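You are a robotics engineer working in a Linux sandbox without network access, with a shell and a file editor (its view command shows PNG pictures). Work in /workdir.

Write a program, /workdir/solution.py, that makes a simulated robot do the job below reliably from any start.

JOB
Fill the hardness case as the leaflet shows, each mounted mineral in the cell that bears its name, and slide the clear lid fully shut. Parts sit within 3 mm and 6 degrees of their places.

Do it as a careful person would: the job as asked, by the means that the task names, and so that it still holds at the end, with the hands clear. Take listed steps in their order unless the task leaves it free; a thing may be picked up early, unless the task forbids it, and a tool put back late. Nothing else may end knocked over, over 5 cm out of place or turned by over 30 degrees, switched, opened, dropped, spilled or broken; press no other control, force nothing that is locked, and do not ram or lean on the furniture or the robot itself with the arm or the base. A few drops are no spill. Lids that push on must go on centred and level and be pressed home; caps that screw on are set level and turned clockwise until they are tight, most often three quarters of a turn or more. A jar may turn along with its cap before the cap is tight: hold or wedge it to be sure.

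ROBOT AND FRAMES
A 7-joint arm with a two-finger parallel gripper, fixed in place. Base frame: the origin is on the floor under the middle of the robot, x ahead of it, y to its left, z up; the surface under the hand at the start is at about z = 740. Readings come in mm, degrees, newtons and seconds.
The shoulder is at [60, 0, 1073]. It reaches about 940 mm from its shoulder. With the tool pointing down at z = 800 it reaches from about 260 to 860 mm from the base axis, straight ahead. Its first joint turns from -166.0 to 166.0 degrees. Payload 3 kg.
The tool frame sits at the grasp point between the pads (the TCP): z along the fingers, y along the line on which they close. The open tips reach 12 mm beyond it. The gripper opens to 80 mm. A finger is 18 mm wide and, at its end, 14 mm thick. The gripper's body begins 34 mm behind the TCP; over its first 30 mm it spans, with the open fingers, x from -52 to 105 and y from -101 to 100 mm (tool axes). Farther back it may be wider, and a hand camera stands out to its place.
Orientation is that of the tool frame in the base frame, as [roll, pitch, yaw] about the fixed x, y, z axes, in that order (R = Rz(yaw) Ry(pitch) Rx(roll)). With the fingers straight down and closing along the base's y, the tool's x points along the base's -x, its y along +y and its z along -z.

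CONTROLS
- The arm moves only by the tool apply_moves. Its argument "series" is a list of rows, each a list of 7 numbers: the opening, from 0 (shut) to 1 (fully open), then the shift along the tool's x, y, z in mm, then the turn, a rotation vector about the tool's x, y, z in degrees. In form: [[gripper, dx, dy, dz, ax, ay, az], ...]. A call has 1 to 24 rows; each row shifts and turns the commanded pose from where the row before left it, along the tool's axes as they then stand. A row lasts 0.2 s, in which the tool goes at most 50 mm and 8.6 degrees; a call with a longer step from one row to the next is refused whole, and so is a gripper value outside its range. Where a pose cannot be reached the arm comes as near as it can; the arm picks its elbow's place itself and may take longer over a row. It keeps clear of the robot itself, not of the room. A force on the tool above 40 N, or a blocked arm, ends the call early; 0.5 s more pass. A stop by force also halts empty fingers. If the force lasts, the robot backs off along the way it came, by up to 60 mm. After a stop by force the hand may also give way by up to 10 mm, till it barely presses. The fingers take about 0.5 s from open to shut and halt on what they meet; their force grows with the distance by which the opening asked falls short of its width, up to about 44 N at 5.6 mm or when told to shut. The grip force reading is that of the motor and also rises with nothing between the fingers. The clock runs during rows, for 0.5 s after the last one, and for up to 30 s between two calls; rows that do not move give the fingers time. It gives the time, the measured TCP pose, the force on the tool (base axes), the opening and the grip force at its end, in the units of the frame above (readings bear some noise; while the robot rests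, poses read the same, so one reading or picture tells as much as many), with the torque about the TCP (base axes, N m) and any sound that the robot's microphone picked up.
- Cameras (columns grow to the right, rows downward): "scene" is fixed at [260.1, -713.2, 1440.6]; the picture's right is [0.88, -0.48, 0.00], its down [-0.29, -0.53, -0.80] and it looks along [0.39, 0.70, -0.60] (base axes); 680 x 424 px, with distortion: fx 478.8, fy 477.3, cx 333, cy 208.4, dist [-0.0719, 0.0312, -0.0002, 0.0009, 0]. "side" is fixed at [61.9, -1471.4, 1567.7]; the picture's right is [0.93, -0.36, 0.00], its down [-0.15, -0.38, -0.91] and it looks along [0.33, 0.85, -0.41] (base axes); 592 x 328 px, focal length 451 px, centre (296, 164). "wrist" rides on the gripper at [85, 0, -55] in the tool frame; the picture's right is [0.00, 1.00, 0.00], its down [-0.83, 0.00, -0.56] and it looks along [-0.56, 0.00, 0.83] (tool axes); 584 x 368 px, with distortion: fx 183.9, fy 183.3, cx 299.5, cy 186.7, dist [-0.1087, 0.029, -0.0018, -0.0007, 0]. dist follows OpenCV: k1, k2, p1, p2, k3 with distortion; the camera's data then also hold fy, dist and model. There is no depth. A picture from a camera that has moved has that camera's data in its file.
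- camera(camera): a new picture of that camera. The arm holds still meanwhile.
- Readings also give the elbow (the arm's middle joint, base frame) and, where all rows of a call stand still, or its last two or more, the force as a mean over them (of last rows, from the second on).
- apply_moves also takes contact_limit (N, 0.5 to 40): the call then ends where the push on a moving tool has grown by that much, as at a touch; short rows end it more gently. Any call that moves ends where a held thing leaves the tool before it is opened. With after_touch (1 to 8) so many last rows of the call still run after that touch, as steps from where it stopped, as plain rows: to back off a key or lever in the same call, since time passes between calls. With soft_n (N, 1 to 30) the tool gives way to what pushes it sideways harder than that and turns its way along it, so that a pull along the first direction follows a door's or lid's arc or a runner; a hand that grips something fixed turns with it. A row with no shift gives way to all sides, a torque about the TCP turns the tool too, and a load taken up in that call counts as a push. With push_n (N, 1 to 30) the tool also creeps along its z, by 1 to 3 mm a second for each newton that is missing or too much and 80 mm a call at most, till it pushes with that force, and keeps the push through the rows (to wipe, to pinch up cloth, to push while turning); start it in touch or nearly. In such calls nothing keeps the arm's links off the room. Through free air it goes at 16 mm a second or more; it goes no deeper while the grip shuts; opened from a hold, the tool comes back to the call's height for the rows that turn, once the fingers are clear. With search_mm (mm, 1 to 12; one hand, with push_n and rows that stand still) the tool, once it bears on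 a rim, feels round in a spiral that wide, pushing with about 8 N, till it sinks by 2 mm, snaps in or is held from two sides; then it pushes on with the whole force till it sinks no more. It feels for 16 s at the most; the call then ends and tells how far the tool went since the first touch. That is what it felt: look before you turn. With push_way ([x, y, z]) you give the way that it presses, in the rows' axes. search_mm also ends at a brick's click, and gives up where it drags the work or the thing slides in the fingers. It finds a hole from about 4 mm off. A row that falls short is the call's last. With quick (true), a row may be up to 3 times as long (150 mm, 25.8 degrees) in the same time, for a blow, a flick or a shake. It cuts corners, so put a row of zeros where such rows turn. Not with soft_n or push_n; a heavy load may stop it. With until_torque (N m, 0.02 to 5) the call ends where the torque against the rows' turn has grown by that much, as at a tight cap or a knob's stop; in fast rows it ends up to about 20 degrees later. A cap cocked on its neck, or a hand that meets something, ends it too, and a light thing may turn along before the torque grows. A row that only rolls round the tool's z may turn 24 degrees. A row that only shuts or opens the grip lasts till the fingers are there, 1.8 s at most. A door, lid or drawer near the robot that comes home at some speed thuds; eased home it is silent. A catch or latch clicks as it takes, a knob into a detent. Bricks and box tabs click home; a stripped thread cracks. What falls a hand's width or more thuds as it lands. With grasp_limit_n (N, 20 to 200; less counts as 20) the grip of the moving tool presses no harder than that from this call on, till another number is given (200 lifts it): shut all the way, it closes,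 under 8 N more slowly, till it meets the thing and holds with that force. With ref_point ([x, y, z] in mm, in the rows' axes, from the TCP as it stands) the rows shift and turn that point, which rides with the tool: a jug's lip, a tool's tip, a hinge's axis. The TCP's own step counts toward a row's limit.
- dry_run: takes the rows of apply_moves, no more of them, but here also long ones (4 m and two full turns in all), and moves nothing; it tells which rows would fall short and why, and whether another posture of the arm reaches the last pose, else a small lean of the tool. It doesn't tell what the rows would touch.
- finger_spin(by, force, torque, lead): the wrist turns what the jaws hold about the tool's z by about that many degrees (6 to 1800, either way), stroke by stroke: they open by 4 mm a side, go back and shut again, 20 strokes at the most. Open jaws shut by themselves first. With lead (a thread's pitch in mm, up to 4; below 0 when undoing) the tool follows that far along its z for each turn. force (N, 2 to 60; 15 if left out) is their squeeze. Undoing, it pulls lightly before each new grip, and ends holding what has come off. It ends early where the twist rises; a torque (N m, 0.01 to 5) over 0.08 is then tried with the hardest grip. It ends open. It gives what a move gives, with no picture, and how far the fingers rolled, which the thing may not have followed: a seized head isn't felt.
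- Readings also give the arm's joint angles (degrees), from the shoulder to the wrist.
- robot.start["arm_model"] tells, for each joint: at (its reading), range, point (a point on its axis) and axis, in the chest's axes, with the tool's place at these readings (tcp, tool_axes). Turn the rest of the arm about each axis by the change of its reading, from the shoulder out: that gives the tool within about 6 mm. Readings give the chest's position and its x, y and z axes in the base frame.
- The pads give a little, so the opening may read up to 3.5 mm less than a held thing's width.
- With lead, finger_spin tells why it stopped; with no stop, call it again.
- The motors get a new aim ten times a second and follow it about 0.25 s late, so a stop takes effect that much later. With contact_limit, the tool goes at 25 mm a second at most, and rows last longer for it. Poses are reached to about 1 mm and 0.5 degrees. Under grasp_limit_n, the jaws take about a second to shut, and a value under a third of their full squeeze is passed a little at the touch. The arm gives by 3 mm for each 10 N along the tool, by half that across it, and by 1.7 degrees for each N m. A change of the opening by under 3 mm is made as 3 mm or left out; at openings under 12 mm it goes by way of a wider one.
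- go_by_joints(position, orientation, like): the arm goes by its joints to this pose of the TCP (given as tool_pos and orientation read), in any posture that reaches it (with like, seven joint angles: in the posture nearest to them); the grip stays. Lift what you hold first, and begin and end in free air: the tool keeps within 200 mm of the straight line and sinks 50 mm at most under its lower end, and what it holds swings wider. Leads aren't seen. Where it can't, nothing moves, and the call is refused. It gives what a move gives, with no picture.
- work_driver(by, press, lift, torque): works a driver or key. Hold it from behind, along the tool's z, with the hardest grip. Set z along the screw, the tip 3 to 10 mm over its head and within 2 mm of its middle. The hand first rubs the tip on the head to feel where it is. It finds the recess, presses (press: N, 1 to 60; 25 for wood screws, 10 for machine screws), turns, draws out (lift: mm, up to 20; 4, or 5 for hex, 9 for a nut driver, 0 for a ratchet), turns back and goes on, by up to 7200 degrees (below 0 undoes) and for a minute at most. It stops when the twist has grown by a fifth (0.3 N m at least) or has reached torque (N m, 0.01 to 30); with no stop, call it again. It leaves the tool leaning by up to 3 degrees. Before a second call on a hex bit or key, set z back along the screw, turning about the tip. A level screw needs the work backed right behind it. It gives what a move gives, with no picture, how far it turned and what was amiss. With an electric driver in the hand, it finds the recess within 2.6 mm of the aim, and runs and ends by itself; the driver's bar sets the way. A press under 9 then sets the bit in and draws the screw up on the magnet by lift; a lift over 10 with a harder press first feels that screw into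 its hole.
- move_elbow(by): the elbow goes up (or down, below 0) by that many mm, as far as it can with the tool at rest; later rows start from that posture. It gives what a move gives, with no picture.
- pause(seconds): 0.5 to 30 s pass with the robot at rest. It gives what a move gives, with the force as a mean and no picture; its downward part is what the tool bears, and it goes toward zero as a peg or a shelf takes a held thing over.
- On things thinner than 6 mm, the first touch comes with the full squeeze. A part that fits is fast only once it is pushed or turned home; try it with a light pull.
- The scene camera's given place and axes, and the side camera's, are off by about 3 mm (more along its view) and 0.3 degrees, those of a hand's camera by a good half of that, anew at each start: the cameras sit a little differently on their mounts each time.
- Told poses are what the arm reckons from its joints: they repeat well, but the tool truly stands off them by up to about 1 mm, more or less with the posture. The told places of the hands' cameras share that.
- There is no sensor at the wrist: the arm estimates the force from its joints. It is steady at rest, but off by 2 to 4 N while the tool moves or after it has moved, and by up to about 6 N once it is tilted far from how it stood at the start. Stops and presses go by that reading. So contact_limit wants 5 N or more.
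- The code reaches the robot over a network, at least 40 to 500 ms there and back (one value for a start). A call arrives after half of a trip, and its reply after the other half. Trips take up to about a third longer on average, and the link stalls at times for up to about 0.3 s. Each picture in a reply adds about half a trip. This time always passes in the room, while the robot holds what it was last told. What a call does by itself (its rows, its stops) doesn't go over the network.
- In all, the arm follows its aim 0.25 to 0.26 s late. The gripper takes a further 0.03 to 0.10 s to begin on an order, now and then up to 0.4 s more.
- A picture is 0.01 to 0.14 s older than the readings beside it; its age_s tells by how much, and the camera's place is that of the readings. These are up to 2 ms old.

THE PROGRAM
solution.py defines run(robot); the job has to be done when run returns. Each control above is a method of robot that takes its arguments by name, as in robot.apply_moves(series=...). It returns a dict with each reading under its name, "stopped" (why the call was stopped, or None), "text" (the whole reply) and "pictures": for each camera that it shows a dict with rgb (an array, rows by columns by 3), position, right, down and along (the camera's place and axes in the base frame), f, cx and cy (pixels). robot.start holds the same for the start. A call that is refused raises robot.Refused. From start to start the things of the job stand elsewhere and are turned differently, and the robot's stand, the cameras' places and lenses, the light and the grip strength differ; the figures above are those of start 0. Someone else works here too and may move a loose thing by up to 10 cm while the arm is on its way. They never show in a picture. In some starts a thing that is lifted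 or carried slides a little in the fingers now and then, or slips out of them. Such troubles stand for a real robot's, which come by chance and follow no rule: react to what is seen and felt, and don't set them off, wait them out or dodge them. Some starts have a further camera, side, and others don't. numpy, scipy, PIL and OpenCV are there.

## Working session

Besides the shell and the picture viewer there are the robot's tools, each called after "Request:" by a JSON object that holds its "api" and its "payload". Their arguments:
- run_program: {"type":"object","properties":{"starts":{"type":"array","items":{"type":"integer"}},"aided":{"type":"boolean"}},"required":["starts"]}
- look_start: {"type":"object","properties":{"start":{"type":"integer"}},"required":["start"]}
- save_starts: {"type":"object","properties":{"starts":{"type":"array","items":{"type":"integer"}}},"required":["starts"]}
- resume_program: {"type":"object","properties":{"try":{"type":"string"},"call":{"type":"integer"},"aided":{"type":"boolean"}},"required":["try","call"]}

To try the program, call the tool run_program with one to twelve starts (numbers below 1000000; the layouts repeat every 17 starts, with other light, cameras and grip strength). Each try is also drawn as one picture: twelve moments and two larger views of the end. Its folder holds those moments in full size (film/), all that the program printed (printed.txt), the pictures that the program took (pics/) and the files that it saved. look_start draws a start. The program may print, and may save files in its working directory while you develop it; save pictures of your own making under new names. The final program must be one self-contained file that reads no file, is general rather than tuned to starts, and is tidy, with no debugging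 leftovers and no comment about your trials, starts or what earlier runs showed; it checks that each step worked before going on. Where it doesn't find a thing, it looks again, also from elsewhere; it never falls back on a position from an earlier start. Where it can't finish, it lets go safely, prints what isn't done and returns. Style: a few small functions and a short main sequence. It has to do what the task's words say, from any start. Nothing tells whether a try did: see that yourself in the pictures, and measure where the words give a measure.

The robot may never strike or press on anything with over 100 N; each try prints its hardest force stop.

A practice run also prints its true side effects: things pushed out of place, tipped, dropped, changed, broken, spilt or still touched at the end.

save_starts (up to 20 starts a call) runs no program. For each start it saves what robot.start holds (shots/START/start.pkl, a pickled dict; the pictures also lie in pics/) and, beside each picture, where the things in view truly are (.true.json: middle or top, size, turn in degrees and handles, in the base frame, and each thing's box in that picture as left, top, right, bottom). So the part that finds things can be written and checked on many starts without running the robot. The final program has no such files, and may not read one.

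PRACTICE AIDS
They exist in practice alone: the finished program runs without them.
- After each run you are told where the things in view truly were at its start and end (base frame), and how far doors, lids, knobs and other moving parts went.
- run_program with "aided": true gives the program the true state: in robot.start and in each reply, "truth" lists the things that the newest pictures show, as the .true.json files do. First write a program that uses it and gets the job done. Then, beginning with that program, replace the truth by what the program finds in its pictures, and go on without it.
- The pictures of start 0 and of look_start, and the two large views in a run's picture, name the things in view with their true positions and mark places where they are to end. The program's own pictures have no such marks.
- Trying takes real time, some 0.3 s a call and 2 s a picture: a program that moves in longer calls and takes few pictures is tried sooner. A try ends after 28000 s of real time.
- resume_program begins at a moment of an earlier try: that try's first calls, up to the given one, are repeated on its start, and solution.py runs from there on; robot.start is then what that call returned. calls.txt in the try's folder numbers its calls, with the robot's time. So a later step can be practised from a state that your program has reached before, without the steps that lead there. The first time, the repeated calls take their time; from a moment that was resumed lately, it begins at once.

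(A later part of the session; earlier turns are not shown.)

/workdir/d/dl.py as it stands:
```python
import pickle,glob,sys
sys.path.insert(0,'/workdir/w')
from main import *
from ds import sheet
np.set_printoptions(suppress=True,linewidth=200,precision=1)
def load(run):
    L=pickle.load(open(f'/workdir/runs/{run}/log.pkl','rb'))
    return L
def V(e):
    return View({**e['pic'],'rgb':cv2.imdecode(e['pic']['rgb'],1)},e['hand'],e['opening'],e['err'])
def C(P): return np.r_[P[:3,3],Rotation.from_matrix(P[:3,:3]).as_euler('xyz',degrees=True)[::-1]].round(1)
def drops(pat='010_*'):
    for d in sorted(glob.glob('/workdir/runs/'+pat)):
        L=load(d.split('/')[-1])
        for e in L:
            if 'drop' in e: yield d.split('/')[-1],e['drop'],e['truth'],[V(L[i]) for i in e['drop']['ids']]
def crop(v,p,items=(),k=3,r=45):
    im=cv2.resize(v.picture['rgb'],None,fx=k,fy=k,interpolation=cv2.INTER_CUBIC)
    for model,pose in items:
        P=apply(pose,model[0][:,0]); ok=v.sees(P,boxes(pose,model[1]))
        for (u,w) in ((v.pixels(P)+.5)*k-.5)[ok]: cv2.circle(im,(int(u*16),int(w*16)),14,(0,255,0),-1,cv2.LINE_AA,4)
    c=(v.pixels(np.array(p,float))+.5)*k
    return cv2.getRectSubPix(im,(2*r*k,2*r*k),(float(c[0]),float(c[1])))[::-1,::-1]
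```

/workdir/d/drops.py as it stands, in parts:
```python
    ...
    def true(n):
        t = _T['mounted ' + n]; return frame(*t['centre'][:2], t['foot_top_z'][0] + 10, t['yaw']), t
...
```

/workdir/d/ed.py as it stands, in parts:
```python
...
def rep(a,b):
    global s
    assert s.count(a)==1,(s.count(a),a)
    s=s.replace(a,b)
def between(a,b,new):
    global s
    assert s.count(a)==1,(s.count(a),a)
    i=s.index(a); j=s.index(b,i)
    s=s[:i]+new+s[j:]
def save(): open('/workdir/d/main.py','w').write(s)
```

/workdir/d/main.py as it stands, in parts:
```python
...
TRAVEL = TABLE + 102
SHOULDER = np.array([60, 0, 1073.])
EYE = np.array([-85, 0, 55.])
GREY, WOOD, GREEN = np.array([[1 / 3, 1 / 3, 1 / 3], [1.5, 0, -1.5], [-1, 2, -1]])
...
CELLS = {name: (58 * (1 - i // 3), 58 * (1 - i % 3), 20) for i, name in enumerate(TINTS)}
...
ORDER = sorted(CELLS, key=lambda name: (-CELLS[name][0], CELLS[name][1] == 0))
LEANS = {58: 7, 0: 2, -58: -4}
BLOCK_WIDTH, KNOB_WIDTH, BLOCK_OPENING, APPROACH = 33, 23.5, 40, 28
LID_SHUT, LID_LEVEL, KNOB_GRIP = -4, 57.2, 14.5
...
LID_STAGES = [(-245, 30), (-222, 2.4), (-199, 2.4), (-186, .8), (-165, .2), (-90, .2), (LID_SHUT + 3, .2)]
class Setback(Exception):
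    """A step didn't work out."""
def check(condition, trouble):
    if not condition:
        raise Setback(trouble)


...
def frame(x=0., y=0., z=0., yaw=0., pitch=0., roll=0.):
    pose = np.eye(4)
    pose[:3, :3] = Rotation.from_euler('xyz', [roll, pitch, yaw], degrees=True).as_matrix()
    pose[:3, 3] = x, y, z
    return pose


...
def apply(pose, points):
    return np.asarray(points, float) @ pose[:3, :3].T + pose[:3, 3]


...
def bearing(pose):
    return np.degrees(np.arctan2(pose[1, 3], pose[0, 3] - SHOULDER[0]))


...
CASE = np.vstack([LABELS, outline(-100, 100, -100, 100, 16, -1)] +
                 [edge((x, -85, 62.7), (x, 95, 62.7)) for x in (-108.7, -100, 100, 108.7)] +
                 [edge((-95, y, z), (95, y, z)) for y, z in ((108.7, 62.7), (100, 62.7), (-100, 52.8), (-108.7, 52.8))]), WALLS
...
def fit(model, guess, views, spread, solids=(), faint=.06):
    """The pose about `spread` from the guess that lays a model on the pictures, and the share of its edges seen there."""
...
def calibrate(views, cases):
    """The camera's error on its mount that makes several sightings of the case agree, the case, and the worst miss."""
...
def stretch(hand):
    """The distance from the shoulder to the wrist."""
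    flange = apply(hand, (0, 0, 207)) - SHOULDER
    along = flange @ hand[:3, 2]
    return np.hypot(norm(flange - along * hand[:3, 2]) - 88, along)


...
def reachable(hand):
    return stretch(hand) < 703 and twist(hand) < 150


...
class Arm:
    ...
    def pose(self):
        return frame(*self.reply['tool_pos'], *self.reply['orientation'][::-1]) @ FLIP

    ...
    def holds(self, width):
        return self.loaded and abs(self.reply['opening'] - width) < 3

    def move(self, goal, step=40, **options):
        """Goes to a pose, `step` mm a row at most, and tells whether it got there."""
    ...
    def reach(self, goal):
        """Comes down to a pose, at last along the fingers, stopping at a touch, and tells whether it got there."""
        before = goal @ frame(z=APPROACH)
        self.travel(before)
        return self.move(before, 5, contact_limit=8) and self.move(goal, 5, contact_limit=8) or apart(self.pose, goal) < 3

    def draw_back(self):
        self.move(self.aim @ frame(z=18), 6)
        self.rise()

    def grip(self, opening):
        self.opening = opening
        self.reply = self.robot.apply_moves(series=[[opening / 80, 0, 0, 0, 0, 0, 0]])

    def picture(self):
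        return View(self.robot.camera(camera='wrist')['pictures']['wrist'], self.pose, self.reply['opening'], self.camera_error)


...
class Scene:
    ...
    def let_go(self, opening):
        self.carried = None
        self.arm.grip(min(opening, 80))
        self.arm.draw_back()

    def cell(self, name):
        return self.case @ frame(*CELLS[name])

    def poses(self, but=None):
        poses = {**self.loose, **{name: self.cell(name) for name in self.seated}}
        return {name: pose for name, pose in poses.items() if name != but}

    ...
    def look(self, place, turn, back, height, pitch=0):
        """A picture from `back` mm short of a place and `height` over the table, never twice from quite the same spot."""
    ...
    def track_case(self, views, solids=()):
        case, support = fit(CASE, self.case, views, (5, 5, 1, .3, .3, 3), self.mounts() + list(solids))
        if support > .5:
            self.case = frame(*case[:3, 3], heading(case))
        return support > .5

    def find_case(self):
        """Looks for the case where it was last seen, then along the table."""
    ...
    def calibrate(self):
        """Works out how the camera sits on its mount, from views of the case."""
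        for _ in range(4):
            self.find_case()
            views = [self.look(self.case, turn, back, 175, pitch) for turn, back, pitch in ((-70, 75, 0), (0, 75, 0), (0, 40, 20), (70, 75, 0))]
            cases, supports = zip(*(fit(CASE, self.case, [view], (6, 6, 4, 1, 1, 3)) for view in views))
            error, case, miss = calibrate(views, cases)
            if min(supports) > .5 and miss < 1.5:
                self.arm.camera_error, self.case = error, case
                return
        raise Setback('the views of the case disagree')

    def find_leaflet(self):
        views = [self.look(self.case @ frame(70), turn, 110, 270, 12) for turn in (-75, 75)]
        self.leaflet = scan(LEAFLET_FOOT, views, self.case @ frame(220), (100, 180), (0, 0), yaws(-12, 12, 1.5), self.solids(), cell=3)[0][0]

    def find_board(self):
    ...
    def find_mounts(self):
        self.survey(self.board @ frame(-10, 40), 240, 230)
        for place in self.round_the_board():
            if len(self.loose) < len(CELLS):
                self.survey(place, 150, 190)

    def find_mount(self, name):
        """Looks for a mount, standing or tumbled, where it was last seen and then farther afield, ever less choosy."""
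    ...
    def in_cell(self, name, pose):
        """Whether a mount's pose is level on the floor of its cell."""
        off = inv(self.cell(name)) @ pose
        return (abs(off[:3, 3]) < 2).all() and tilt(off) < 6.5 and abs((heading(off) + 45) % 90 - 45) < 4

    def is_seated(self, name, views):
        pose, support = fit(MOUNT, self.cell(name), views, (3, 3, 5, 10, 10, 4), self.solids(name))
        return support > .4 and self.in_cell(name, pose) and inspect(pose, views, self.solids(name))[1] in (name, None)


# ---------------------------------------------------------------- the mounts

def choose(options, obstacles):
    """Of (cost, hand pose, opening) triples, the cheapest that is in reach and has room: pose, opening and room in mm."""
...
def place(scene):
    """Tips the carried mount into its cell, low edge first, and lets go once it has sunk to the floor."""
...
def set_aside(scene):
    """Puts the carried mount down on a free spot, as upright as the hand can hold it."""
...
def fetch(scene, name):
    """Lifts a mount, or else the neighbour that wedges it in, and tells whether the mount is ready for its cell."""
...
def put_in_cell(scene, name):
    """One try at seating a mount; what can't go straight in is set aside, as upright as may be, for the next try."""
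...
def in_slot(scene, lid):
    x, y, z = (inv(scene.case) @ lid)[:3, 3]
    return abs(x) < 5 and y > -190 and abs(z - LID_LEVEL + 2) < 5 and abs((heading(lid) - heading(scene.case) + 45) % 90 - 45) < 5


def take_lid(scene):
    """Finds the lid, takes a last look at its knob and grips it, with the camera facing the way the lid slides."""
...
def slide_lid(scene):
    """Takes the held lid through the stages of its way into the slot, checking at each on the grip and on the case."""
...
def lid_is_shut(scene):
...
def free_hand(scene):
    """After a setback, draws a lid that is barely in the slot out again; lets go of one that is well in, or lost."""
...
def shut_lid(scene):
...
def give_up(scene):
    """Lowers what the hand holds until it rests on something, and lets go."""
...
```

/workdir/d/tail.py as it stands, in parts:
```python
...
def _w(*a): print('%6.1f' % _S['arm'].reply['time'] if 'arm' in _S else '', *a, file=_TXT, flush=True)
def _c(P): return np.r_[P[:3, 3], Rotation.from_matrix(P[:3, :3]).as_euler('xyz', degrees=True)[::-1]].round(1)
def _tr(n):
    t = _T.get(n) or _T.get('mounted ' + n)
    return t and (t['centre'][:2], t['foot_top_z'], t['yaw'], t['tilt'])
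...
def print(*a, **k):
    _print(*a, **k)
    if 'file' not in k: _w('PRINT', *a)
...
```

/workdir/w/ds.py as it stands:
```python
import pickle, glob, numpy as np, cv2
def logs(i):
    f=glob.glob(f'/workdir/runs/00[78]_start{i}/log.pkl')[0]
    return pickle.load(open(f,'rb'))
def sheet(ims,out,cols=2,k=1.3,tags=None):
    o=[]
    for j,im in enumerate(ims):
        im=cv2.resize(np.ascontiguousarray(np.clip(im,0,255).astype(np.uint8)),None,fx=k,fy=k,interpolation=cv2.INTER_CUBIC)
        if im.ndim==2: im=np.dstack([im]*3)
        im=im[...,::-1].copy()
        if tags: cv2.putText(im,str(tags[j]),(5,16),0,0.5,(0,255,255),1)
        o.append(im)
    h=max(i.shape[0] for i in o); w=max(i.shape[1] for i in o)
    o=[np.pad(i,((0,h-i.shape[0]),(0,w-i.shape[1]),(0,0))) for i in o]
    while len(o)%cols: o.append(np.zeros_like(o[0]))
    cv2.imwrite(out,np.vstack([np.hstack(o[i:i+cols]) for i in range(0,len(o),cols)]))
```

```bash
cd /workdir/d; sed -n 760,1200p main.py; cat build.sh tail.py inject2.py ed.py show.sh lidonly.py
```

```text
    if abs(y) > 110:
        for aside in (175 * np.sign(y), 0) if x > -130 else (0,):
            scene.arm.travel(frame(*apply(scene.case, (-160, aside, 0)), *coordinates(hand)[3:]))
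    scene.arm.travel(hand)


def measure_held(scene, view):
    """Measures the carried mount's pose in the hand, where it may have slid."""
    check(scene.arm.holds(BLOCK_WIDTH), f'the {scene.carried} slipped out')
    pose, support = fit(HELD_MOUNT, view.hand @ scene.held, [view], (2, 1.5, 10, .3, 1, .3), scene.solids())
    if support > .4:
        scene.held = inv(view.hand) @ pose


def line_up(scene, target):
    """Brings the carried mount to a pose in the case's frame, by a picture of both; False if the case has gone."""
    arm = scene.arm
    for _ in range(3):
        arm.go(scene.case @ target @ inv(scene.held), 12)
        view = arm.picture()
        measure_held(scene, view)
        if not scene.track_case([view], boxes(view.hand @ scene.held, MOUNT_ROOM)):
            return False
        if apart(view.hand @ scene.held, scene.case @ target) < 2.5:
            return True
    return False


def place(scene):
    """Tips the carried mount into its cell, low edge first, and lets go once it has sunk to the floor."""
    arm, name = scene.arm, scene.carried
    x, y, z = CELLS[name]
    lean = LEANS[y]
    dip = 17 * abs(np.sin(np.radians(lean)))
    for dx, dy in ((0, 0), (0, 0), (.9, 0), (-.9, 0), (0, .9), (0, -.9), (.9, .9), (-.9, -.9), (.9, -.9), (-.9, .9)):
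        def target(height, aside=0.):
            return frame(x + dx, y + dy + aside * lean, z + dip + height, roll=lean)

        if arm.aim[2, 3] > TRAVEL - 5:
            carry(scene, scene.case @ target(0) @ inv(scene.held))
        if not (line_up(scene, target(TRAVEL - TABLE - 12 - z)) and line_up(scene, target(32))):
            scene.find_case()
            continue
        for height, aside in ((14, .08), (8, .08), (6 - dip, .08), (5.5 - dip, -.2), (-.5, -.17)):
            arm.aim = arm.pose
            if not arm.move(scene.case @ target(height, aside) @ inv(scene.held), 6 if height > 10 else 2, contact_limit=6) and aside > 0:
                break
        check(arm.holds(BLOCK_WIDTH), f'the {name} slipped out')
        if (inv(scene.case) @ arm.pose @ scene.held)[2, 3] < z + dip + 1.5:
            scene.let_go(BLOCK_OPENING - 1)
            return
        arm.go(frame(z=12) @ arm.aim, 6)
    raise Setback(f'the {name} does not go into its cell')


def free_spots(scene):
    """Level places in easy reach, on the board or beside it, with room round them."""
    others = scene.solids()
    for x, y in itertools.product(range(-170, 91, 20), range(-90, 171, 20)):
        beyond = max(abs(x) - 127, abs(y) - 122)
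        spot = scene.board @ frame(x, y, 9 * (beyond < 0))
        room = clearance(apply(spot, [(0, 0, 12)]), others)
        if abs(beyond) > 32 and room > 32 and 440 < norm(spot[:2, 3]) < 740:
            yield max(0, 70 - room) + apart(spot, scene.arm.pose) / 20, spot


def set_aside(scene):
    """Puts the carried mount down on a free spot, as upright as the hand can hold it."""
    arm, name, held = scene.arm, scene.carried, scene.held
    opening, points, options = arm.reply['opening'] + 12, next(mount_skin()), []
    for cost, spot in sorted(free_spots(scene), key=lambda option: option[0])[:12]:
        for turn, pitch in itertools.product(range(-90, 181, 30), range(-44, 45, 4)):
            hand = frame(yaw=bearing(spot) + turn, pitch=pitch)
            mount = hand @ held
            hand[:3, 3] = spot[:3, 3] - (*mount[:2, 3], apply(mount, points)[:, 2].min())
            options.append((cost + 2 * tilt(mount) + abs(pitch) / 2 + abs(turn) / 15, hand, opening))
    hand, _, room = choose(options, scene.obstacles())
    check(room > -1, f'there is no room to put the {name} down')
    arm.travel(hand)
    if arm.move(frame(z=20) @ hand, 5, contact_limit=6):
        arm.move(frame(z=-3) @ hand, 2, contact_limit=6)
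    scene.last_seen[name] = mount = hand @ held
    if tilt(mount) < 10:
        scene.loose[name] = frame(*mount[:2, 3], apply(mount, points)[:, 2].min() + 10, heading(mount))
    scene.let_go(opening)


def fetch(scene, name):
    """Lifts a mount, or else the neighbour that wedges it in, and tells whether the mount is ready for its cell."""
    hand, opening, room = plan_grip(scene, name)
    gap, neighbour = min([(apart(pose, scene.loose[name]), other) for other, pose in scene.poses(name).items()], default=(np.inf, None))
    if gap > 55 or room > 0 and scene.snags < 4:
        return pick(scene, name, hand, opening, room)
    scene.loose[neighbour], scene.snags = scene.poses()[neighbour], 0
    scene.seated.discard(neighbour)
    pick(scene, neighbour, *plan_grip(scene, neighbour))
    del scene.loose[name]
    return False


def put_in_cell(scene, name):
    """One try at seating a mount; what can't go straight in is set aside, as upright as may be, for the next try."""
    if name not in scene.loose:
        scene.find_mount(name)
    scene.last_seen[name] = scene.loose[name]
    if scene.in_cell(name, scene.loose[name]):
        del scene.loose[name]
    elif fetch(scene, name):
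        place(scene)
    else:
        return
    scene.last_seen[name] = scene.cell(name)
    views = [scene.look(scene.cell(name), turn, 70, 160) for turn in (0, 70)]
    check(scene.track_case(views) and scene.is_seated(name, views), f'the {name} is not seen to sit in its cell')
    scene.seated.add(name)


def seat(scene, name):
    """Gets one mount into its cell, wherever it turns up on the way."""
    for _ in range(16):
        try:
            if scene.carried:
                set_aside(scene)
            put_in_cell(scene, name)
        except Setback as trouble:
            print(f'Trying again: {trouble}')
            scene.loose.pop(name, None)
            if scene.carried:
                scene.last_seen[scene.carried] = scene.arm.pose
            if not scene.arm.loaded:
                scene.arm.draw_back()
                scene.carried, scene.arm.opening = None, 80
            scene.find_case()
        if name in scene.seated:
            return
    raise Setback(f'the {name} could not be seated')


def all_seated(scene):
    """Looks over the whole case, and strikes off the mounts that aren't in their cells."""
    scene.find_case()
    views = [scene.look(scene.case, turn, 60, 180, 10) for turn in (-60, 0, 90)]
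    if not scene.track_case(views):
        return False
    scene.seated = {name for name in ORDER if scene.is_seated(name, views)}
    return len(scene.seated) == len(ORDER)


def fill_case(scene):
    """Seats the mounts in order, until a look at the whole case finds them all in place."""
    for _ in range(3 * len(ORDER)):
        missing = [name for name in ORDER if name not in scene.seated]
        if missing:
            seat(scene, missing[0])
        elif all_seated(scene):
            return
    raise Setback('not all the mounts stay in their cells')


# ---------------------------------------------------------------- the lid

def fit_lid(knob, views, solids):
    """The pane round a knob, up to a quarter turn, or None."""
    knob, support = fit(KNOB, knob, views, (8, 8, 10, .1, .1, .1), solids, .15)
    if support < .45:
        return None
    for leans in ([(0, 0)], itertools.product((-12, 0, 12), repeat=2)):
        starts = [knob @ frame(z=9, pitch=pitch, roll=roll) @ frame(z=-9, yaw=yaw) for pitch, roll in leans for yaw in range(0, 90, 9)]
        lid, support = best(fit(PANE, start, views, (1, 1, 1, 7, 7, 6), solids, .03) for start in starts)
        if support > .25:
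            return fit((np.vstack([PANE[0], KNOB[0]]), KNOB_BODY), lid, views, (2, 2, 2, 2, 2, 2), solids, .03)[0]
    return None


def orient_lid(scene, lid, views):
    """Turns the lid's frame so that x is the way it slides, which the bevels at its corners tell."""
    corners = list(itertools.product((-1, 1), repeat=2))
    for corner in sorted(corners, key=lambda corner: norm(apply(lid, (*np.multiply(corner, 100), 0))[:2])):
        evidence, weight = np.sum([bevel_evidence(view, lid, each) for view in views for each in corners], 0)
        if abs(evidence) > 4 * np.sqrt(weight):
            break
        inward = heading(lid) + np.degrees(np.arctan2(-corner[1], -corner[0])) - bearing(lid)
        views = views + [scene.look(lid, np.clip((inward + 135) % 360 - 135, -100, 190), 135, lid[2, 3] - TABLE + 135)]
    evidence, _ = np.sum([bevel_evidence(view, lid, each) for view in views for each in corners], 0)
    return lid if evidence > 0 else lid @ frame(yaw=90)


def find_lid(scene):
    """Looks for the lid's knob where it was last seen, then round the case."""
    solids = scene.mounts()
    places = [scene.case @ frame(x, y) for x, y in ((-30, -320), (-80, -420), (0, -120), (0, 300))]
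    for place in [scene.last_seen.get('lid', places[0]), *places]:
        view = scene.look(place, 0, 110, 290, 15)
        for knob, score in scan(KNOB_TOP, [view], place, (200, 200), (4, 70), [frame()], solids, 2, faint=.15):
            if score > .3:
                views = [scene.look(knob, turn, 85, 205, 5) for turn in (-60, 0, 60)]
                lid = fit_lid(scan(KNOB_TOP, views, knob, (70, 70), (4, 74), [frame()], solids, faint=.15)[0][0], views, solids)
                if lid is not None:
                    return lid, views
    raise Setback('the lid is not in sight')


def in_slot(scene, lid):
    x, y, z = (inv(scene.case) @ lid)[:3, 3]
    return abs(x) < 5 and y > -190 and abs(z - LID_LEVEL + 2) < 5 and abs((heading(lid) - heading(scene.case) + 45) % 90 - 45) < 5


def take_lid(scene):
    """Finds the lid, takes a last look at its knob and grips it, with the camera facing the way the lid slides."""
    arm = scene.arm
    lid, views = find_lid(scene)
    scene.last_seen['lid'] = lid
    if in_slot(scene, lid):
        lid = frame(*lid[:3, 3], heading(scene.case) + 90)
    else:
        lid = orient_lid(scene, lid, views)
    hand = min((lid @ frame(z=KNOB_GRIP, yaw=turn) for turn in (0, 180)), key=lambda hand: abs(coordinates(hand)[3] - 80))
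    arm.opening = 60
    arm.travel(raised(hand, hand[2, 3] + 50))
    knob, support = fit(KNOB, hand @ frame(z=-KNOB_GRIP), [arm.picture()], (4, 4, .3, .1, .1, .1), faint=.15)
    check(support > .45, 'the lid is not where it was')
    hand, arm.opening = knob @ frame(z=KNOB_GRIP), 44
    check(arm.move(hand, 5, contact_limit=8) or apart(arm.pose, hand) < 2, 'the fingers met something on the way to the knob')
    held = inv(arm.pose) @ knob
    arm.grip(0)
    check(arm.holds(KNOB_WIDTH), 'the fingers missed the knob')
    scene.carried, scene.held = 'lid', frame(held[0, 3], 0, held[2, 3])


def knob_in_hand(view, guess):
    knob, support = fit(KNOB, view.hand @ guess, [view], (.5, .5, 10, .1, .1, .1), faint=.15)
    check(support > .35, 'the knob is not seen between the fingers')
    return inv(view.hand) @ knob


def slide_lid(scene):
    """Takes the held lid through the stages of its way into the slot, checking at each on the grip and on the case."""
    arm, gripped = scene.arm, scene.held
    seen, lid = knob_in_hand(arm.picture(), gripped), arm.pose @ gripped
    start = (inv(scene.case) @ lid)[1, 3] if in_slot(scene, lid) else -np.inf
    for y, height in [stage for stage in LID_STAGES if stage[0] > start]:
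        target = frame(0, y, LID_LEVEL + height, 90)
        for _ in range(3):
            hand = scene.case @ target @ inv(scene.held)
            if height > 20:
                arm.travel(hand)
            else:
                check(arm.move(hand, 5, contact_limit=14) or y > LID_SHUT, arm.reply['stopped'] or 'the slot is out of reach')
            check(arm.holds(KNOB_WIDTH), 'the lid slipped out')
            view = arm.picture()
            scene.held = frame(z=knob_in_hand(view, seen)[2, 3] - seen[2, 3]) @ gripped
            check(scene.track_case([view], boxes(view.hand @ scene.held, KNOB_BODY)), 'the case has moved')
            off = (inv(scene.case @ target) @ view.hand @ scene.held)[:3, 3]
            if (abs(off) < (5, 2, 1.5 if height < 20 else 20)).all():
                break


def lid_is_shut(scene):
    views = [scene.look(scene.case, turn, 70, 200, 5) for turn in (90, 0)]
    shut = scene.case @ frame(0, LID_SHUT, LID_LEVEL)
    if not scene.track_case(views, boxes(shut, KNOB_BODY)):
        return False
    knob, support = fit(KNOB, shut, views, (4, 4, 5, .1, .1, .1), faint=.15)
    off = (inv(scene.case) @ knob)[:3, 3] - (0, LID_SHUT, LID_LEVEL)
    return support > .4 and (abs(off) < (2.5, 1.5, 2.5)).all()


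def free_hand(scene):
    """After a setback, draws a lid that is barely in the slot out again; lets go of one that is well in, or lost."""
    arm = scene.arm
    depth = (inv(scene.case) @ arm.pose)[1, 3]
    if scene.carried:
        scene.last_seen['lid'] = arm.pose
    if not arm.holds(KNOB_WIDTH) or in_slot(scene, arm.pose @ scene.held) and depth > -150:
        scene.let_go(50)
    elif arm.pose[2, 3] < TRAVEL - 15:
        arm.move(arm.pose @ frame(min(0, -230 - depth)), 5, contact_limit=14)


def shut_lid(scene):
    for _ in range(6):
        try:
            if not scene.carried:
                take_lid(scene)
            slide_lid(scene)
            scene.let_go(50)
            scene.last_seen['lid'] = scene.case
            check(lid_is_shut(scene), 'the lid is not fully shut')
            return
        except Setback as trouble:
            print(f'Trying again: {trouble}')
            free_hand(scene)
            scene.find_case()
    raise Setback('the lid could not be shut')


def give_up(scene):
    """Lowers what the hand holds until it rests on something, and lets go."""
    arm = scene.arm
    if scene.carried:
        below = scene.last_seen[scene.carried]
        if arm.pose[2, 3] > TRAVEL - 15:
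            arm.move(frame(*below[:2, 3], arm.pose[2, 3], heading(arm.pose)), 25)
        arm.move(frame(z=TABLE + 15 - arm.pose[2, 3]) @ arm.pose, 3, contact_limit=6)
        scene.let_go(50)


def run(robot):
    scene = Scene(Arm(robot))
    try:
        scene.calibrate()
        scene.find_leaflet()
        scene.find_board()
        scene.find_mounts()
        fill_case(scene)
        shut_lid(scene)
        print('Done: all nine minerals sit in their cells and the lid is shut.')
    except (Setback, robot.Refused) as trouble:
        missing = ', '.join(name for name in CELLS if name not in scene.seated) or 'none'
        print(f'Not done: {trouble}. Minerals not in their cells: {missing}. The lid is not shut.')
        with contextlib.suppress(Setback, robot.Refused):
            give_up(scene)
#!/bin/bash
cd /workdir/d; cat main.py tail.py "$@" > ../solution.py; python -m py_compile ../solution.py && echo built; rm -rf ../__pycache__


# ======== dev tail
import pickle as _pk, functools as _ft, traceback as _tb
np.set_printoptions(suppress=True, linewidth=200, precision=1)
_LOG = []; _TXT = open('dev.txt', 'w'); _T = {}; _S = {}
def _w(*a): print('%6.1f' % _S['arm'].reply['time'] if 'arm' in _S else '', *a, file=_TXT, flush=True)
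def _c(P): return np.r_[P[:3, 3], Rotation.from_matrix(P[:3, :3]).as_euler('xyz', degrees=True)[::-1]].round(1)
def _tr(n):
    t = _T.get(n) or _T.get('mounted ' + n)
    return t and (t['centre'][:2], t['foot_top_z'], t['yaw'], t['tilt'])
_print = print
def print(*a, **k):
    _print(*a, **k)
    if 'file' not in k: _w('PRINT', *a)
class _Robot:
    def __init__(s, r): s.r = r; s.start = r.start; s.Refused = r.Refused; s.n = 0
    def __getattr__(s, k):
        def call(**kw):
            out = getattr(s.r, k)(**kw); s.n += 1
            for t in out.get('truth') or []: _T[t['name']] = t
            if out.get('stopped'): _w('   stop', s.n, out['stopped'][:60], out['tool_pos'], out['contact_force'], out['opening'])
            return out
        return call
_pic = Arm.picture
def _picture(s):
    _S['arm'] = s; v = _pic(s); v.id = len(_LOG)
    ok, png = cv2.imencode('.png', v.picture['rgb'])
    _LOG.append(dict(pic={**v.picture, 'rgb': png}, hand=v.hand, opening=s.reply['opening'], err=s.camera_error, truth=dict(_T), call=s.robot.n,
                     stack=[f.name for f in _tb.extract_stack() if not f.name.startswith(('_', '<'))][-5:]))
    return v
Arm.picture = _picture
_fit = fit
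_NM = {id(globals()[n]): n for n in ('CASE', 'BOARD', 'MOUNT', 'HELD_MOUNT', 'KNOB', 'PANE')}
def fit(model, guess, views, spread, *a, **k):
    P, s = _fit(model, guess, views, spread, *a, **k)
    who = _tb.extract_stack()[-2].name
    if who not in ('upright_mounts', 'fit_tumbled', '<genexpr>') and not (_NM.get(id(model)) == 'PANE' and s < .25):
        _w('   fit', who, _NM.get(id(model)), [v.id for v in views], _c(P), 'd', to_step(inv(guess) @ P), '%.2f' % s)
    return P, s
def _wrap(owner, name, after):
    get, put = (owner.get, owner.__setitem__) if isinstance(owner, dict) else (lambda n: getattr(owner, n), lambda n, f: setattr(owner, n, f))
    f = get(name)
    if f is None: return
    def g(*a, **k):
        r = f(*a, **k); _w(name, *after(r, *a, **k)); return r
    put(name, g)
_G = globals()
_wrap(Scene, 'find_case', lambda r, s, *a: (_c(s.case), _tr('hardness case')))
_wrap(Scene, 'calibrate', lambda r, s: (to_step(s.arm.camera_error).round(2), _c(s.case), _tr('hardness case')))
_wrap(Scene, 'find_board', lambda r, s: (_c(s.board), _tr('mineral board'), _c(s.leaflet), _tr('hardness case leaflet')))
_wrap(_G, 'likely_blocks', lambda r, *a: [(_c(P), round(q, 2)) for P, q in r])
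_wrap(Scene, 'survey', lambda r, s, *a: ('\n' + '\n'.join('          %s %s %s' % (n, _c(P), _tr(n)) for n, P in s.loose.items()),))
_wrap(Scene, 'is_seated', lambda r, s, n, v: (n, r, _c(s.cell(n))[:2], _tr(n)))
_wrap(_G, 'plan_grip', lambda r, s, n: (n, r[0] is not None and (_c(r[0]), _c(inv(s.loose[n]) @ r[0])), 'open %.0f room %.1f' % (r[1] or 0, r[2]), 'case', _c(inv(s.case) @ s.loose[n]), _tr(n)))
_wrap(_G, 'drag_clear', lambda r, s, n: (n, _c(s.arm.pose)))
_wrap(_G, 'pick', lambda r, s, n, *a: (n, r, s.arm.reply['opening'], _c(s.held), _c(s.arm.pose), _tr(n)))
_wrap(_G, 'measure_held', lambda r, s, v: (_c(s.held), _c(v.hand @ s.held), _tr(s.carried)))
_wrap(_G, 'set_aside', lambda r, s: (_c(s.arm.pose),))
_wrap(_G, 'find_lid', lambda r, s, *a: (_c(r[0]), _tr('sliding lid')))
_wrap(_G, 'orient_lid', lambda r, s, *a: (_c(r), _tr('sliding lid')))
_wrap(_G, 'slide_lid', lambda r, s, *a: (_tr('sliding lid'), _tr('hardness case')))
_wrap(_G, 'lid_is_shut', lambda r, s: (r, _tr('sliding lid'), _tr('hardness case')))
_mv = Arm.move
def _move(s, goal, step=40, **o):
    _S['arm'] = s; r = _mv(s, goal, step, **o)
    if o or not r: _w('   move', s.robot.n, r, _c(goal), 'miss', (s.pose - goal)[:3, 3], s.reply['contact_force'])
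    return r
Arm.move = _move
_run = run
def run(robot):
    try: _run(_Robot(robot))
    except Exception: _w(_tb.format_exc()); raise
    finally: _pk.dump(_LOG, open('log.pkl', 'wb'))

_rng = np.random.default_rng(); _done = set(); _place = place
def place(scene):
    arm, name = scene.arm, scene.carried
    if name not in _done and name in ('fluorite', 'apatite', 'quartz', 'corundum', 'topaz'):
        _done.add(name)
        if name == 'fluorite': p = _rng.uniform(68, 76, 2) * [1, _rng.choice([-1, 1])]
        elif name == 'apatite': p = _rng.uniform(72, 82, 2) * [-1, _rng.choice([-1, 1])]
        else: p = np.array([_rng.uniform(-82, 40), _rng.uniform(-80, 80)])
        arm.travel(scene.case @ frame(*p, 0, _rng.uniform(-15, 15)))
        arm.grip(48); arm.robot.pause(seconds=1)
        arm.picture()
        t = _T['mounted ' + name]
        _w('INJECT', name, p, apply(inv(scene.case), t['centre']), t['tilt'])
        raise Setback('injected')
    _place(scene)
s=open('/workdir/d/main.py').read()
def rep(a,b):
    global s
    assert s.count(a)==1,(s.count(a),a)
    s=s.replace(a,b)
def between(a,b,new):
    global s
    assert s.count(a)==1,(s.count(a),a)
    i=s.index(a); j=s.index(b,i)
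    s=s[:i]+new+s[j:]
def save(): open('/workdir/d/main.py','w').write(s)
#!/bin/bash
grep "INJECT\|PRINT\|plan_grip\| pick \|drag_clear\|set_aside\|likely" ../runs/$1/dev.txt | grep -v "fit pick" | sed 's/array//g; s/np.float64//g; s/  */ /g; s/[][()]//g; s/Trying again//' | awk -v a=$2 -v b=$3 '$1>=a && $1<=b' | cut -c1-${4:-190}

def _run(robot):
    scene = Scene(Arm(robot))
    scene.calibrate(); scene.find_leaflet(); scene.find_board()
    try: shut_lid(scene); print('lid done')
    except Setback as e: print('FAIL', e)
```

```bash
cd /workdir/d; cat s18.py; ls ../runs | tr '\n' ' '; echo; ls ../shots | tr '\n' ' '; cat bias.py
```

```text
from dl import *
import json,re
for d in sorted(glob.glob('/workdir/runs/0[01]*')):
    run=d.split('/')[-1]
    try: L=load(run)
    except Exception: continue
    s=int(run.split('start')[1])%17
    T={t['name']:t for f in glob.glob(f'/workdir/shots/{s}/pics/*.true.json') for t in json.load(open(f))['things']}
    out=[]; done=set()
    for i,e in enumerate(L):
        for n,t in (e.get('truth') or {}).items():
            if n in T and n not in done:
                j=np.array(t['centre'])-T[n]['centre']
                if norm(j)>12:
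                    done.add(n)
                    if abs(j[2])<10.5 and norm(j)<110 and norm(e['hand'][:2,3]-t['centre'][:2])>20: out.append((i,n,j.tolist(),e.get('stack',[''])[-3:]))
    print(run,len(L),out)
for p in (frame(859.4,-109.4,788.8,0,0,-4),frame(857.4,-109.8,788.8,0,0,-4),frame(858.7,3.2,775.4,0,0,7),frame(801,-298,812)): print(stretch(p))
002_start0 003_start17 004_start0 005_start0 006_start0 006_start17 007_start0 007_start1 007_start2 007_start3 007_start4 007_start5 008_start10 008_start11 008_start12 008_start13 008_start14 008_start15 008_start16 008_start6 008_start7 008_start8 008_start9 009_start0 009_start1 010_start10 010_start3 010_start4 010_start5 010_start6 010_start7 010_start8 010_start9 011_start0 011_start2 012_start0 012_start1 012_start2 012_start3 013_start18 013_start20 013_start21 013_start22 013_start23 013_start24 013_start25 013_start26 014_start18 015_start18 015_start27 015_start28 015_start29 015_start30 015_start31 016_start2 016_start7 017_start2 017_start7 018_start2 018_start5 018_start7 
0 1 10 11 12 13 14 15 16 2 3 4 5 6 7 8 9 import re,sys,glob,numpy as np
np.set_printoptions(suppress=True,precision=2)
num=lambda s:[float(x) for x in re.findall(r'-?\d+\.?\d*',s)]
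for d in sorted(glob.glob('/workdir/runs/'+sys.argv[1])):
    rows=[];seat=[];F=[];L=open(d+'/dev.txt').read().split('\n');pk=[]
    for i,l in enumerate(L):
        w=l.split()
        if len(w)>2 and w[1]=='measure_held' and 'None' not in l:
            n=num(l[7:]); rows.append((n[6]-n[12],n[0],n[1]))
        if len(w)>2 and w[1]=='pick' and 'None' not in l:
            n=num(l[7:]); pk.append(n[0])
        if 'fit is_seated' in l: seat.append(num(l.split(' d ')[1])[:3])
        if len(w)>2 and w[1]=='calibrate' and 'None' not in l: n=num(l[7:]); c=(n[6]-n[12],n[7]-n[13])
        if len(w)>2 and w[1]=='move' and i+1<len(L) and 'track_case' in L[i+1]: F.append(num(l.split('miss')[1])[3:6])
    print(d[-11:],'block err x, held x, held y',np.mean(rows,0) if rows else '','pick x',np.mean(pk).round(2) if pk else '','case err',np.round(c,1) if rows else '','seat',np.mean(seat,0),np.std(seat,0),'F',np.mean(F,0))
```

```bash
cd /workdir/d; export OMP_NUM_THREADS=1 OPENBLAS_NUM_THREADS=1; sed -i "s#'/workdir/runs/0\[01\]\*'#'/workdir/runs/01[2-9]*'#" s18.py; timeout 500 python s18.py 2>&1 | cut -c1-330; cat > s19.py <<'E'
from dl import *
import json
for s in range(17):
    T={t['name']:t for f in glob.glob(f'/workdir/shots/{s}/pics/*.true.json') for t in json.load(open(f))['things']}
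    c,l=T['hardness case'],T.get('sliding lid')
    print(s,c['centre'],c['yaw'],l and (l['centre'],l['yaw'],round(norm(l['centre'][:2])),round(stretch(frame(*l['centre'][:2],760)))), round(max(norm(t['centre'][:2]) for n,t in T.items() if n.startswith('mounted'))))
E
python s19.py
```

```text
012_start0 25 []
012_start1 27 []
012_start2 31 [(1, 'hardness case', [-53.0, -11.0, 0.0], ['g', 'find_case', 'look'])]
012_start3 29 []
013_start18 71 []
013_start20 88 []
013_start21 129 [(48, 'mounted orthoclase', [13.0, -49.0, 1.0], ['g', 'find_case', 'look']), (62, 'mounted apatite', [4.0, -15.0, 0.0], ['g', 'find_case', 'look'])]
013_start22 102 [(66, 'mounted topaz', [9.0, -108.0, 0.0], ['g', 'find_case', 'look'])]
013_start23 100 []
013_start24 79 []
013_start25 80 []
013_start26 98 []
014_start18 0 []
015_start18 530 []
015_start27 214 [(14, 'mounted talc', [-51.0, 10.0, 0.0], ['put_in_cell', 'g', 'pick'])]
015_start28 617 [(62, 'mounted gypsum', [47.0, -18.0, 0.0], ['survey', 'look_round', 'look'])]
015_start29 223 [(15, 'mounted talc', [-1.0, -62.0, -5.0], ['seat', 'put_in_cell', 'place'])]
015_start30 848 []
015_start31 267 []
016_start2 40 [(15, 'mounted talc', [101.0, -41.0, -2.0], ['g', 'find_case', 'look'])]
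016_start7 39 [(14, 'mounted talc', [78.0, 32.0, 0.0], ['fetch', 'g', 'pick'])]
017_start2 429 [(198, 'hardness case', [-2.0, 17.0, 0.0], ['survey', 'look_round', 'look'])]
017_start7 314 [(279, 'hardness case', [12.0, 9.0, 0.0], ['survey', 'look_round', 'look'])]
018_start2 182 [(1, 'hardness case', [50.0, -25.0, 0.0], ['g', 'find_case', 'look'])]
018_start5 228 [(14, 'mounted talc', [-23.0, -52.0, 0.0], ['fetch', 'g', 'pick']), (76, 'mounted orthoclase', [-93.0, -25.0, -9.0], ['g', 'find_case', 'look'])]
018_start7 186 []
721.2975028952723
719.3709754297518
716.9026397678616
712.7256432366801
0 [680.0, -22.0, 771.0] -91.0 ([653.0, -316.0, 769.0], 9.0, 725, 593) 817
1 [562.0, 19.0, 771.0] -95.0 ([502.0, -333.0, 769.0], 14.0, 602, 477) 884
2 [751.0, -28.0, 771.0] -88.0 ([713.0, -408.0, 767.0], 10.0, 821, 690) 911
3 [629.0, 17.0, 771.0] -90.0 ([551.0, -285.0, 769.0], 109.0, 620, 491) 883
4 [614.0, 6.0, 771.0] -89.0 ([581.0, -335.0, 769.0], 33.0, 671, 542) 876
5 [667.0, -37.0, 771.0] -91.0 ([662.0, -378.0, 769.0], 153.0, 762, 632) 830
6 [710.0, 19.0, 771.0] -94.0 ([565.0, -310.0, 769.0], 125.0, 644, 516) 839
7 [559.0, -80.0, 771.0] -84.0 ([695.0, -448.0, 769.0], -165.0, 827, 697) 768
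8 [648.0, -80.0, 771.0] -92.0 ([572.0, -406.0, 769.0], -156.0, 701, 575) 833
9 [661.0, 15.0, 771.0] -86.0 ([643.0, -304.0, 769.0], 138.0, 711, 579) 847
10 [673.0, -87.0, 771.0] -88.0 ([670.0, -428.0, 769.0], 28.0, 795, 666) 818
11 [646.0, -135.0, 771.0] -92.0 ([595.0, -438.0, 769.0], 158.0, 739, 613) 807
12 [655.0, -39.0, 771.0] -95.0 ([579.0, -410.0, 769.0], -43.0, 709, 583) 761
13 [700.0, -37.0, 771.0] -83.0 ([631.0, -382.0, 769.0], 30.0, 738, 608) 856
14 [694.0, -78.0, 771.0] -86.0 ([638.0, -462.0, 768.0], -97.0, 788, 661) 881
15 [669.0, 14.0, 771.0] -87.0 ([632.0, -354.0, 768.0], -124.0, 724, 594) 917
16 [660.0, -29.0, 771.0] -92.0 ([588.0, -387.0, 768.0], -6.0, 704, 576) 777
```

View /workdir/start0/pics/000_scene.png

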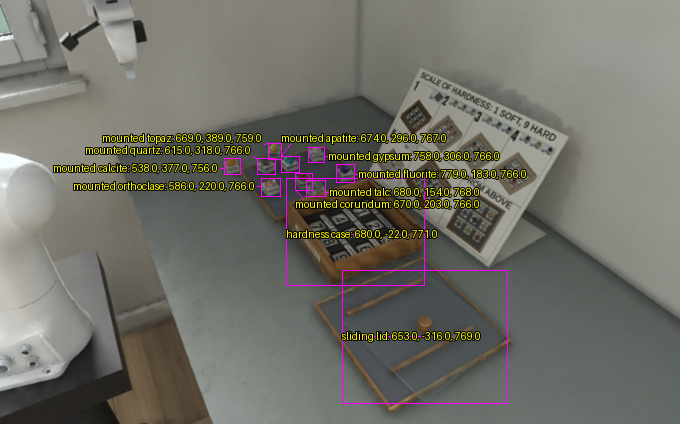

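```bash
cd /workdir; grep -h "find_lid\|orient_lid" runs/01[35]*/dev.txt | cut -c1-150 | head -30; python - <<'E'
import json,glob
T={t['name']:t for f in glob.glob('/workdir/shots/2/pics/*.true.json') for t in json.load(open(f))['things']}
for n in ('hardness case','sliding lid','mineral board','hardness case leaflet'): print(T[n])
print(list(T))
E
```

```text
 423.9 find_lid [ 550.5 -284.3  761.1   18.6   -0.2   -0.1] ([551.0, -285.0], [757.0, 781.0], 109.0, 0)
 440.9 orient_lid [ 550.5 -284.3  761.1  108.6    0.1   -0.2] ([551.0, -285.0], [757.0, 781.0], 109.0, 0)
 631.9 find_lid [ 580.3 -334.1  760.6   32.8   -0.3   -0. ] ([581.0, -335.0], [757.0, 781.0], 33.0, 0)
 643.6 orient_lid [ 580.3 -334.1  760.6   32.8   -0.3   -0. ] ([581.0, -335.0], [757.0, 781.0], 33.0, 0)
 472.1 find_lid [ 661.  -378.7  760.7   62.9   -0.2   -0.3] ([662.0, -378.0], [757.0, 781.0], 153.0, 0)
 494.2 orient_lid [ 661.  -378.7  760.7  152.9    0.3   -0.2] ([662.0, -378.0], [757.0, 781.0], 153.0, 0)
 507.9 find_lid [ 563.7 -309.9  760.6   35.3    0.1   -0.2] ([565.0, -310.0], [757.0, 781.0], 125.0, 0)
 525.1 orient_lid [ 563.7 -309.9  760.6  125.3    0.2    0.1] ([565.0, -310.0], [757.0, 781.0], 125.0, 0)
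 360.2 find_lid [ 694.9 -449.   761.3   14.5   -0.2   -0.1] ([695.0, -449.0], [757.0, 781.0], -165.0, 0)
 360.2 orient_lid [ 694.9 -449.   761.3   14.5   -0.2   -0.1] ([695.0, -449.0], [757.0, 781.0], -165.0, 0)
 359.6 find_lid [ 571.7 -406.   760.7   23.9   -0.    -0.2] ([572.0, -406.0], [757.0, 781.0], -156.0, 0)
 362.6 orient_lid [ 571.7 -406.   760.7   23.9   -0.    -0.2] ([572.0, -406.0], [757.0, 781.0], -156.0, 0)
 525.4 find_lid [ 643.2 -303.7  761.    48.3   -0.1   -0.2] ([643.0, -304.0], [757.0, 781.0], 138.0, 0)
 525.4 orient_lid [ 643.2 -303.7  761.   138.3    0.2   -0.1] ([643.0, -304.0], [757.0, 781.0], 138.0, 0)
1219.6 find_lid [ 578.8 -408.5  760.7   46.7   -3.7    4.1] ([579.0, -409.0], [742.0, 795.0], -43.0, 6)
1222.2 orient_lid [ 578.8 -408.5  760.7  137.    -4.1   -3.7] ([579.0, -409.0], [742.0, 795.0], -43.0, 6)
1414.6 find_lid [ 638.3 -461.2  759.6   -7.2    0.5    5.4] ([638.0, -462.0], [745.0, 791.0], -97.0, 6)
1414.6 orient_lid [ 638.3 -461.2  759.6   82.8   -5.4    0.5] ([638.0, -462.0], [745.0, 791.0], -97.0, 6)
{'name': 'hardness case', 'centre': [751.0, -28.0, 771.0], 'size': [218.0, 218.0, 63.0], 'yaw': -88.0, 'tilt': 0, 'foot_top_z': [740.0, 803.0], 'box': [300, 162, 402, 250]}
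{'name': 'sliding lid', 'centre': [713.0, -408.0, 767.0], 'size': [208.0, 207.0, 24.0], 'yaw': 10.0, 'tilt': 6, 'foot_top_z': [742.0, 792.0], 'box': [324, 277, 450, 399]}Traceback (most recent call last):
  File "<stdin>", line 3, in <module>
KeyError: 'mineral board'
```

```bash
cd /workdir/d; cp main.py main_v3.py; cat > e40.py <<'E'
from ed import *
import ed
ed.rep('''# ---------------------------------------------------------------- the mounts

''','''# ---------------------------------------------------------------- reach

def ensure_reach(scene, thing, needed, hand, opening):
    """If poses that the job needs at a thing are too far off, grips it, slides it nearer and starts the step anew."""
    arm = scene.arm
    shift = next((shift for shift in range(0, 150, 5) if all(stretch(frame(-shift) @ pose) < REACH for pose in needed)), 150)
    if shift:
        arm.opening = opening
        check(arm.reach(hand), f'the fingers met something on the way to the {thing}')
        arm.grip(0)
        arm.move(frame(-shift - 10) @ hand, 5, contact_limit=20)
        scene.let_go(opening)
        raise Setback(f'the {thing} was out of reach')


def ensure_case_in_reach(scene):
    needed = [frame(x, y, z + 12, roll=LEANS[y]) for x, y, z in CELLS.values()] + [frame(0, LID_STAGES[0][0], LID_LEVEL + KNOB_GRIP)]
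    ensure_reach(scene, 'case', [scene.case @ pose for pose in needed], scene.case @ frame(-104.3, 0, 60.5, 90), 26)


# ---------------------------------------------------------------- the mounts

''')
ed.rep("SHOULDER = np.array([60, 0, 1073.])\n","SHOULDER, REACH = np.array([60, 0, 1073.]), 703\n")
ed.rep("return stretch(hand) < 703 and","return stretch(hand) < REACH and")
ed.between("def put_in_cell(scene, name):","# ---------------------------------------------------------------- the lid",'''def put_in_cell(scene, name):
    """One try at seating a mount; what can't go straight in is set aside, as upright as may be, for the next try."""
    if scene.carried:
        set_aside(scene)
    ensure_case_in_reach(scene)
    if name not in scene.loose:
        scene.find_mount(name)
    scene.last_seen[name] = scene.loose[name]
    if scene.in_cell(name, scene.loose[name]):
        del scene.loose[name]
    elif fetch(scene, name):
        place(scene)
    else:
        return False
    scene.last_seen[name] = scene.cell(name)
    views = [scene.look(scene.cell(name), turn, 70, 160) for turn in (0, 70)]
    check(scene.track_case(views) and scene.is_seated(name, views), f'the {name} is not seen to sit in its cell')
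    scene.seated.add(name)
    return True


def review_cells(scene):
    """Looks over the whole case, and strikes off the mounts that aren't in their cells."""
    scene.find_case()
    views = [scene.look(scene.case, turn, 60, 180, 10) for turn in (-60, 0, 90)]
    check(scene.track_case(views), 'the case has moved')
    scene.seated = {name for name in ORDER if scene.is_seated(name, views)}
    return True


''')
ed.rep('''    arm.opening = 60
''','''    ensure_reach(scene, 'lid', [hand], frame(*apply(lid, (0, 0, KNOB_GRIP + 3)), bearing(lid), -25), 44)
    arm.opening = 60
''')
ed.between("def free_hand(scene):","def give_up(scene):",'''def shut_lid(scene):
    """One try at sliding the lid shut."""
    if not scene.carried:
        ensure_case_in_reach(scene)
        take_lid(scene)
    slide_lid(scene)
    scene.let_go(50)
    scene.last_seen['lid'] = scene.case
    check(lid_is_shut(scene), 'the lid is not fully shut')
    return True


def free_lid(scene):
    """Draws a held lid that is barely in the slot out again; lets go of one that is well in, or badly held."""
    arm = scene.arm
    depth = (inv(scene.case) @ arm.pose)[1, 3]
    if not arm.holds(KNOB_WIDTH) or in_slot(scene, arm.pose @ scene.held) and depth > -150:
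        scene.let_go(50)
    elif arm.pose[2, 3] < TRAVEL - 15:
        arm.move(arm.pose @ frame(min(0, -230 - depth)), 5, contact_limit=14)


# ---------------------------------------------------------------- the job

def recover(scene, name=None):
    """After a setback: forgets where the wanted mount was, frees the hand and looks for the case again."""
    arm = scene.arm
    scene.loose.pop(name, None)
    if scene.carried:
        scene.last_seen[scene.carried] = arm.pose
    if not arm.loaded:
        arm.draw_back()
        scene.carried, arm.opening = None, 80
    elif scene.carried not in CELLS:
        free_lid(scene)
    scene.find_case()


def persist(scene, tries, step, *names):
    """Repeats a step until it tells of success."""
    upset, trouble = False, 'the tries are used up'
    for _ in range(tries):
        try:
            if upset:
                recover(scene, *names)
            upset = False
            if step(scene, *names):
                return
        except Setback as setback:
            upset, trouble = True, str(setback)
            print(f'Setback: {trouble}')
    raise Setback(trouble)


def take_stock(scene):
    scene.calibrate()
    scene.find_leaflet()
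    scene.find_board()
    scene.find_mounts()
    return True


def fill_case(scene):
    """Seats the mounts in order, until a look at the whole case finds them all in place."""
    for _ in range(3 * len(ORDER)):
        if scene.missing():
            persist(scene, 16, put_in_cell, scene.missing()[0])
        else:
            persist(scene, 4, review_cells)
            if not scene.missing():
                return
    raise Setback('not all the mounts stay in their cells')


''')
ed.between("        scene.calibrate()\n        scene.find_leaflet()\n        scene.find_board()\n        scene.find_mounts()\n        fill_case","        print('Done",'''        persist(scene, 4, take_stock)
        fill_case(scene)
        persist(scene, 10, shut_lid)
''')
ed.rep("', '.join(name for name in CELLS if name not in scene.seated) or 'none'","', '.join(scene.missing()) or 'none'")
ed.rep('''    def poses(self, but=None):''','''    def missing(self):
        return [name for name in ORDER if name not in self.seated]

    def poses(self, but=None):''')
ed.between("        for _ in range(4):\n            self.find_case()","    def find_leaflet",'''        self.find_case()
        views = [self.look(self.case, turn, back, 175, pitch) for turn, back, pitch in ((-70, 75, 0), (0, 75, 0), (0, 40, 20), (70, 75, 0))]
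        cases, supports = zip(*(fit(CASE, self.case, [view], (6, 6, 4, 1, 1, 3)) for view in views))
        error, case, miss = calibrate(views, cases)
        check(min(supports) > .5 and miss < 1.5, 'the views of the case disagree')
        self.arm.camera_error, self.case = error, case

''')
ed.save()
E
python e40.py && cat > inject3.py <<'E'

# lid trials: forced case pull, forced lid pull, drops at several stages
_rng = np.random.default_rng()
_er = ensure_reach; _forced = set()
def ensure_reach(scene, thing, needed, hand, opening):
    if thing not in _forced:
        _forced.add(thing)
        far = next(s for s in range(0, 600, 5) if any(stretch(frame(s) @ p) > REACH for p in needed))
        needed = [frame(far + 15) @ p for p in needed]
    _er(scene, thing, needed, hand, opening)
_drops = [-245, -222, -199, -186, -165, -90]
_mv2 = Arm.move
def _move2(s, goal, step=40, **o):
    r = _mv2(s, goal, step, **o); scene = _S.get('scene')
    if scene and scene.carried == 'lid' and _drops and s.loaded and 'slide_lid' in [f.name for f in _tb.extract_stack()]:
        p = _c(inv(scene.case) @ s.pose @ scene.held)
        if abs(p[0]) < 5 and abs(p[1] - _drops[0]) < 4:
            y = _drops.pop(0)
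            s.grip(40); s.robot.pause(seconds=1); s.picture()
            _w('INJECT', y, _tr('sliding lid'), _tr('hardness case'))
            s.aim = s.pose
            raise Setback('injected')
    return r
Arm.move = _move2
def _run(robot):
    scene = _S['scene'] = Scene(Arm(robot))
    scene.calibrate(); scene.find_leaflet(); scene.find_board()
    try: persist(scene, 14, shut_lid); print('lid done')
    except Setback as e: print('FAIL', e)
E
./build.sh inject3.py
```

```text
built
```

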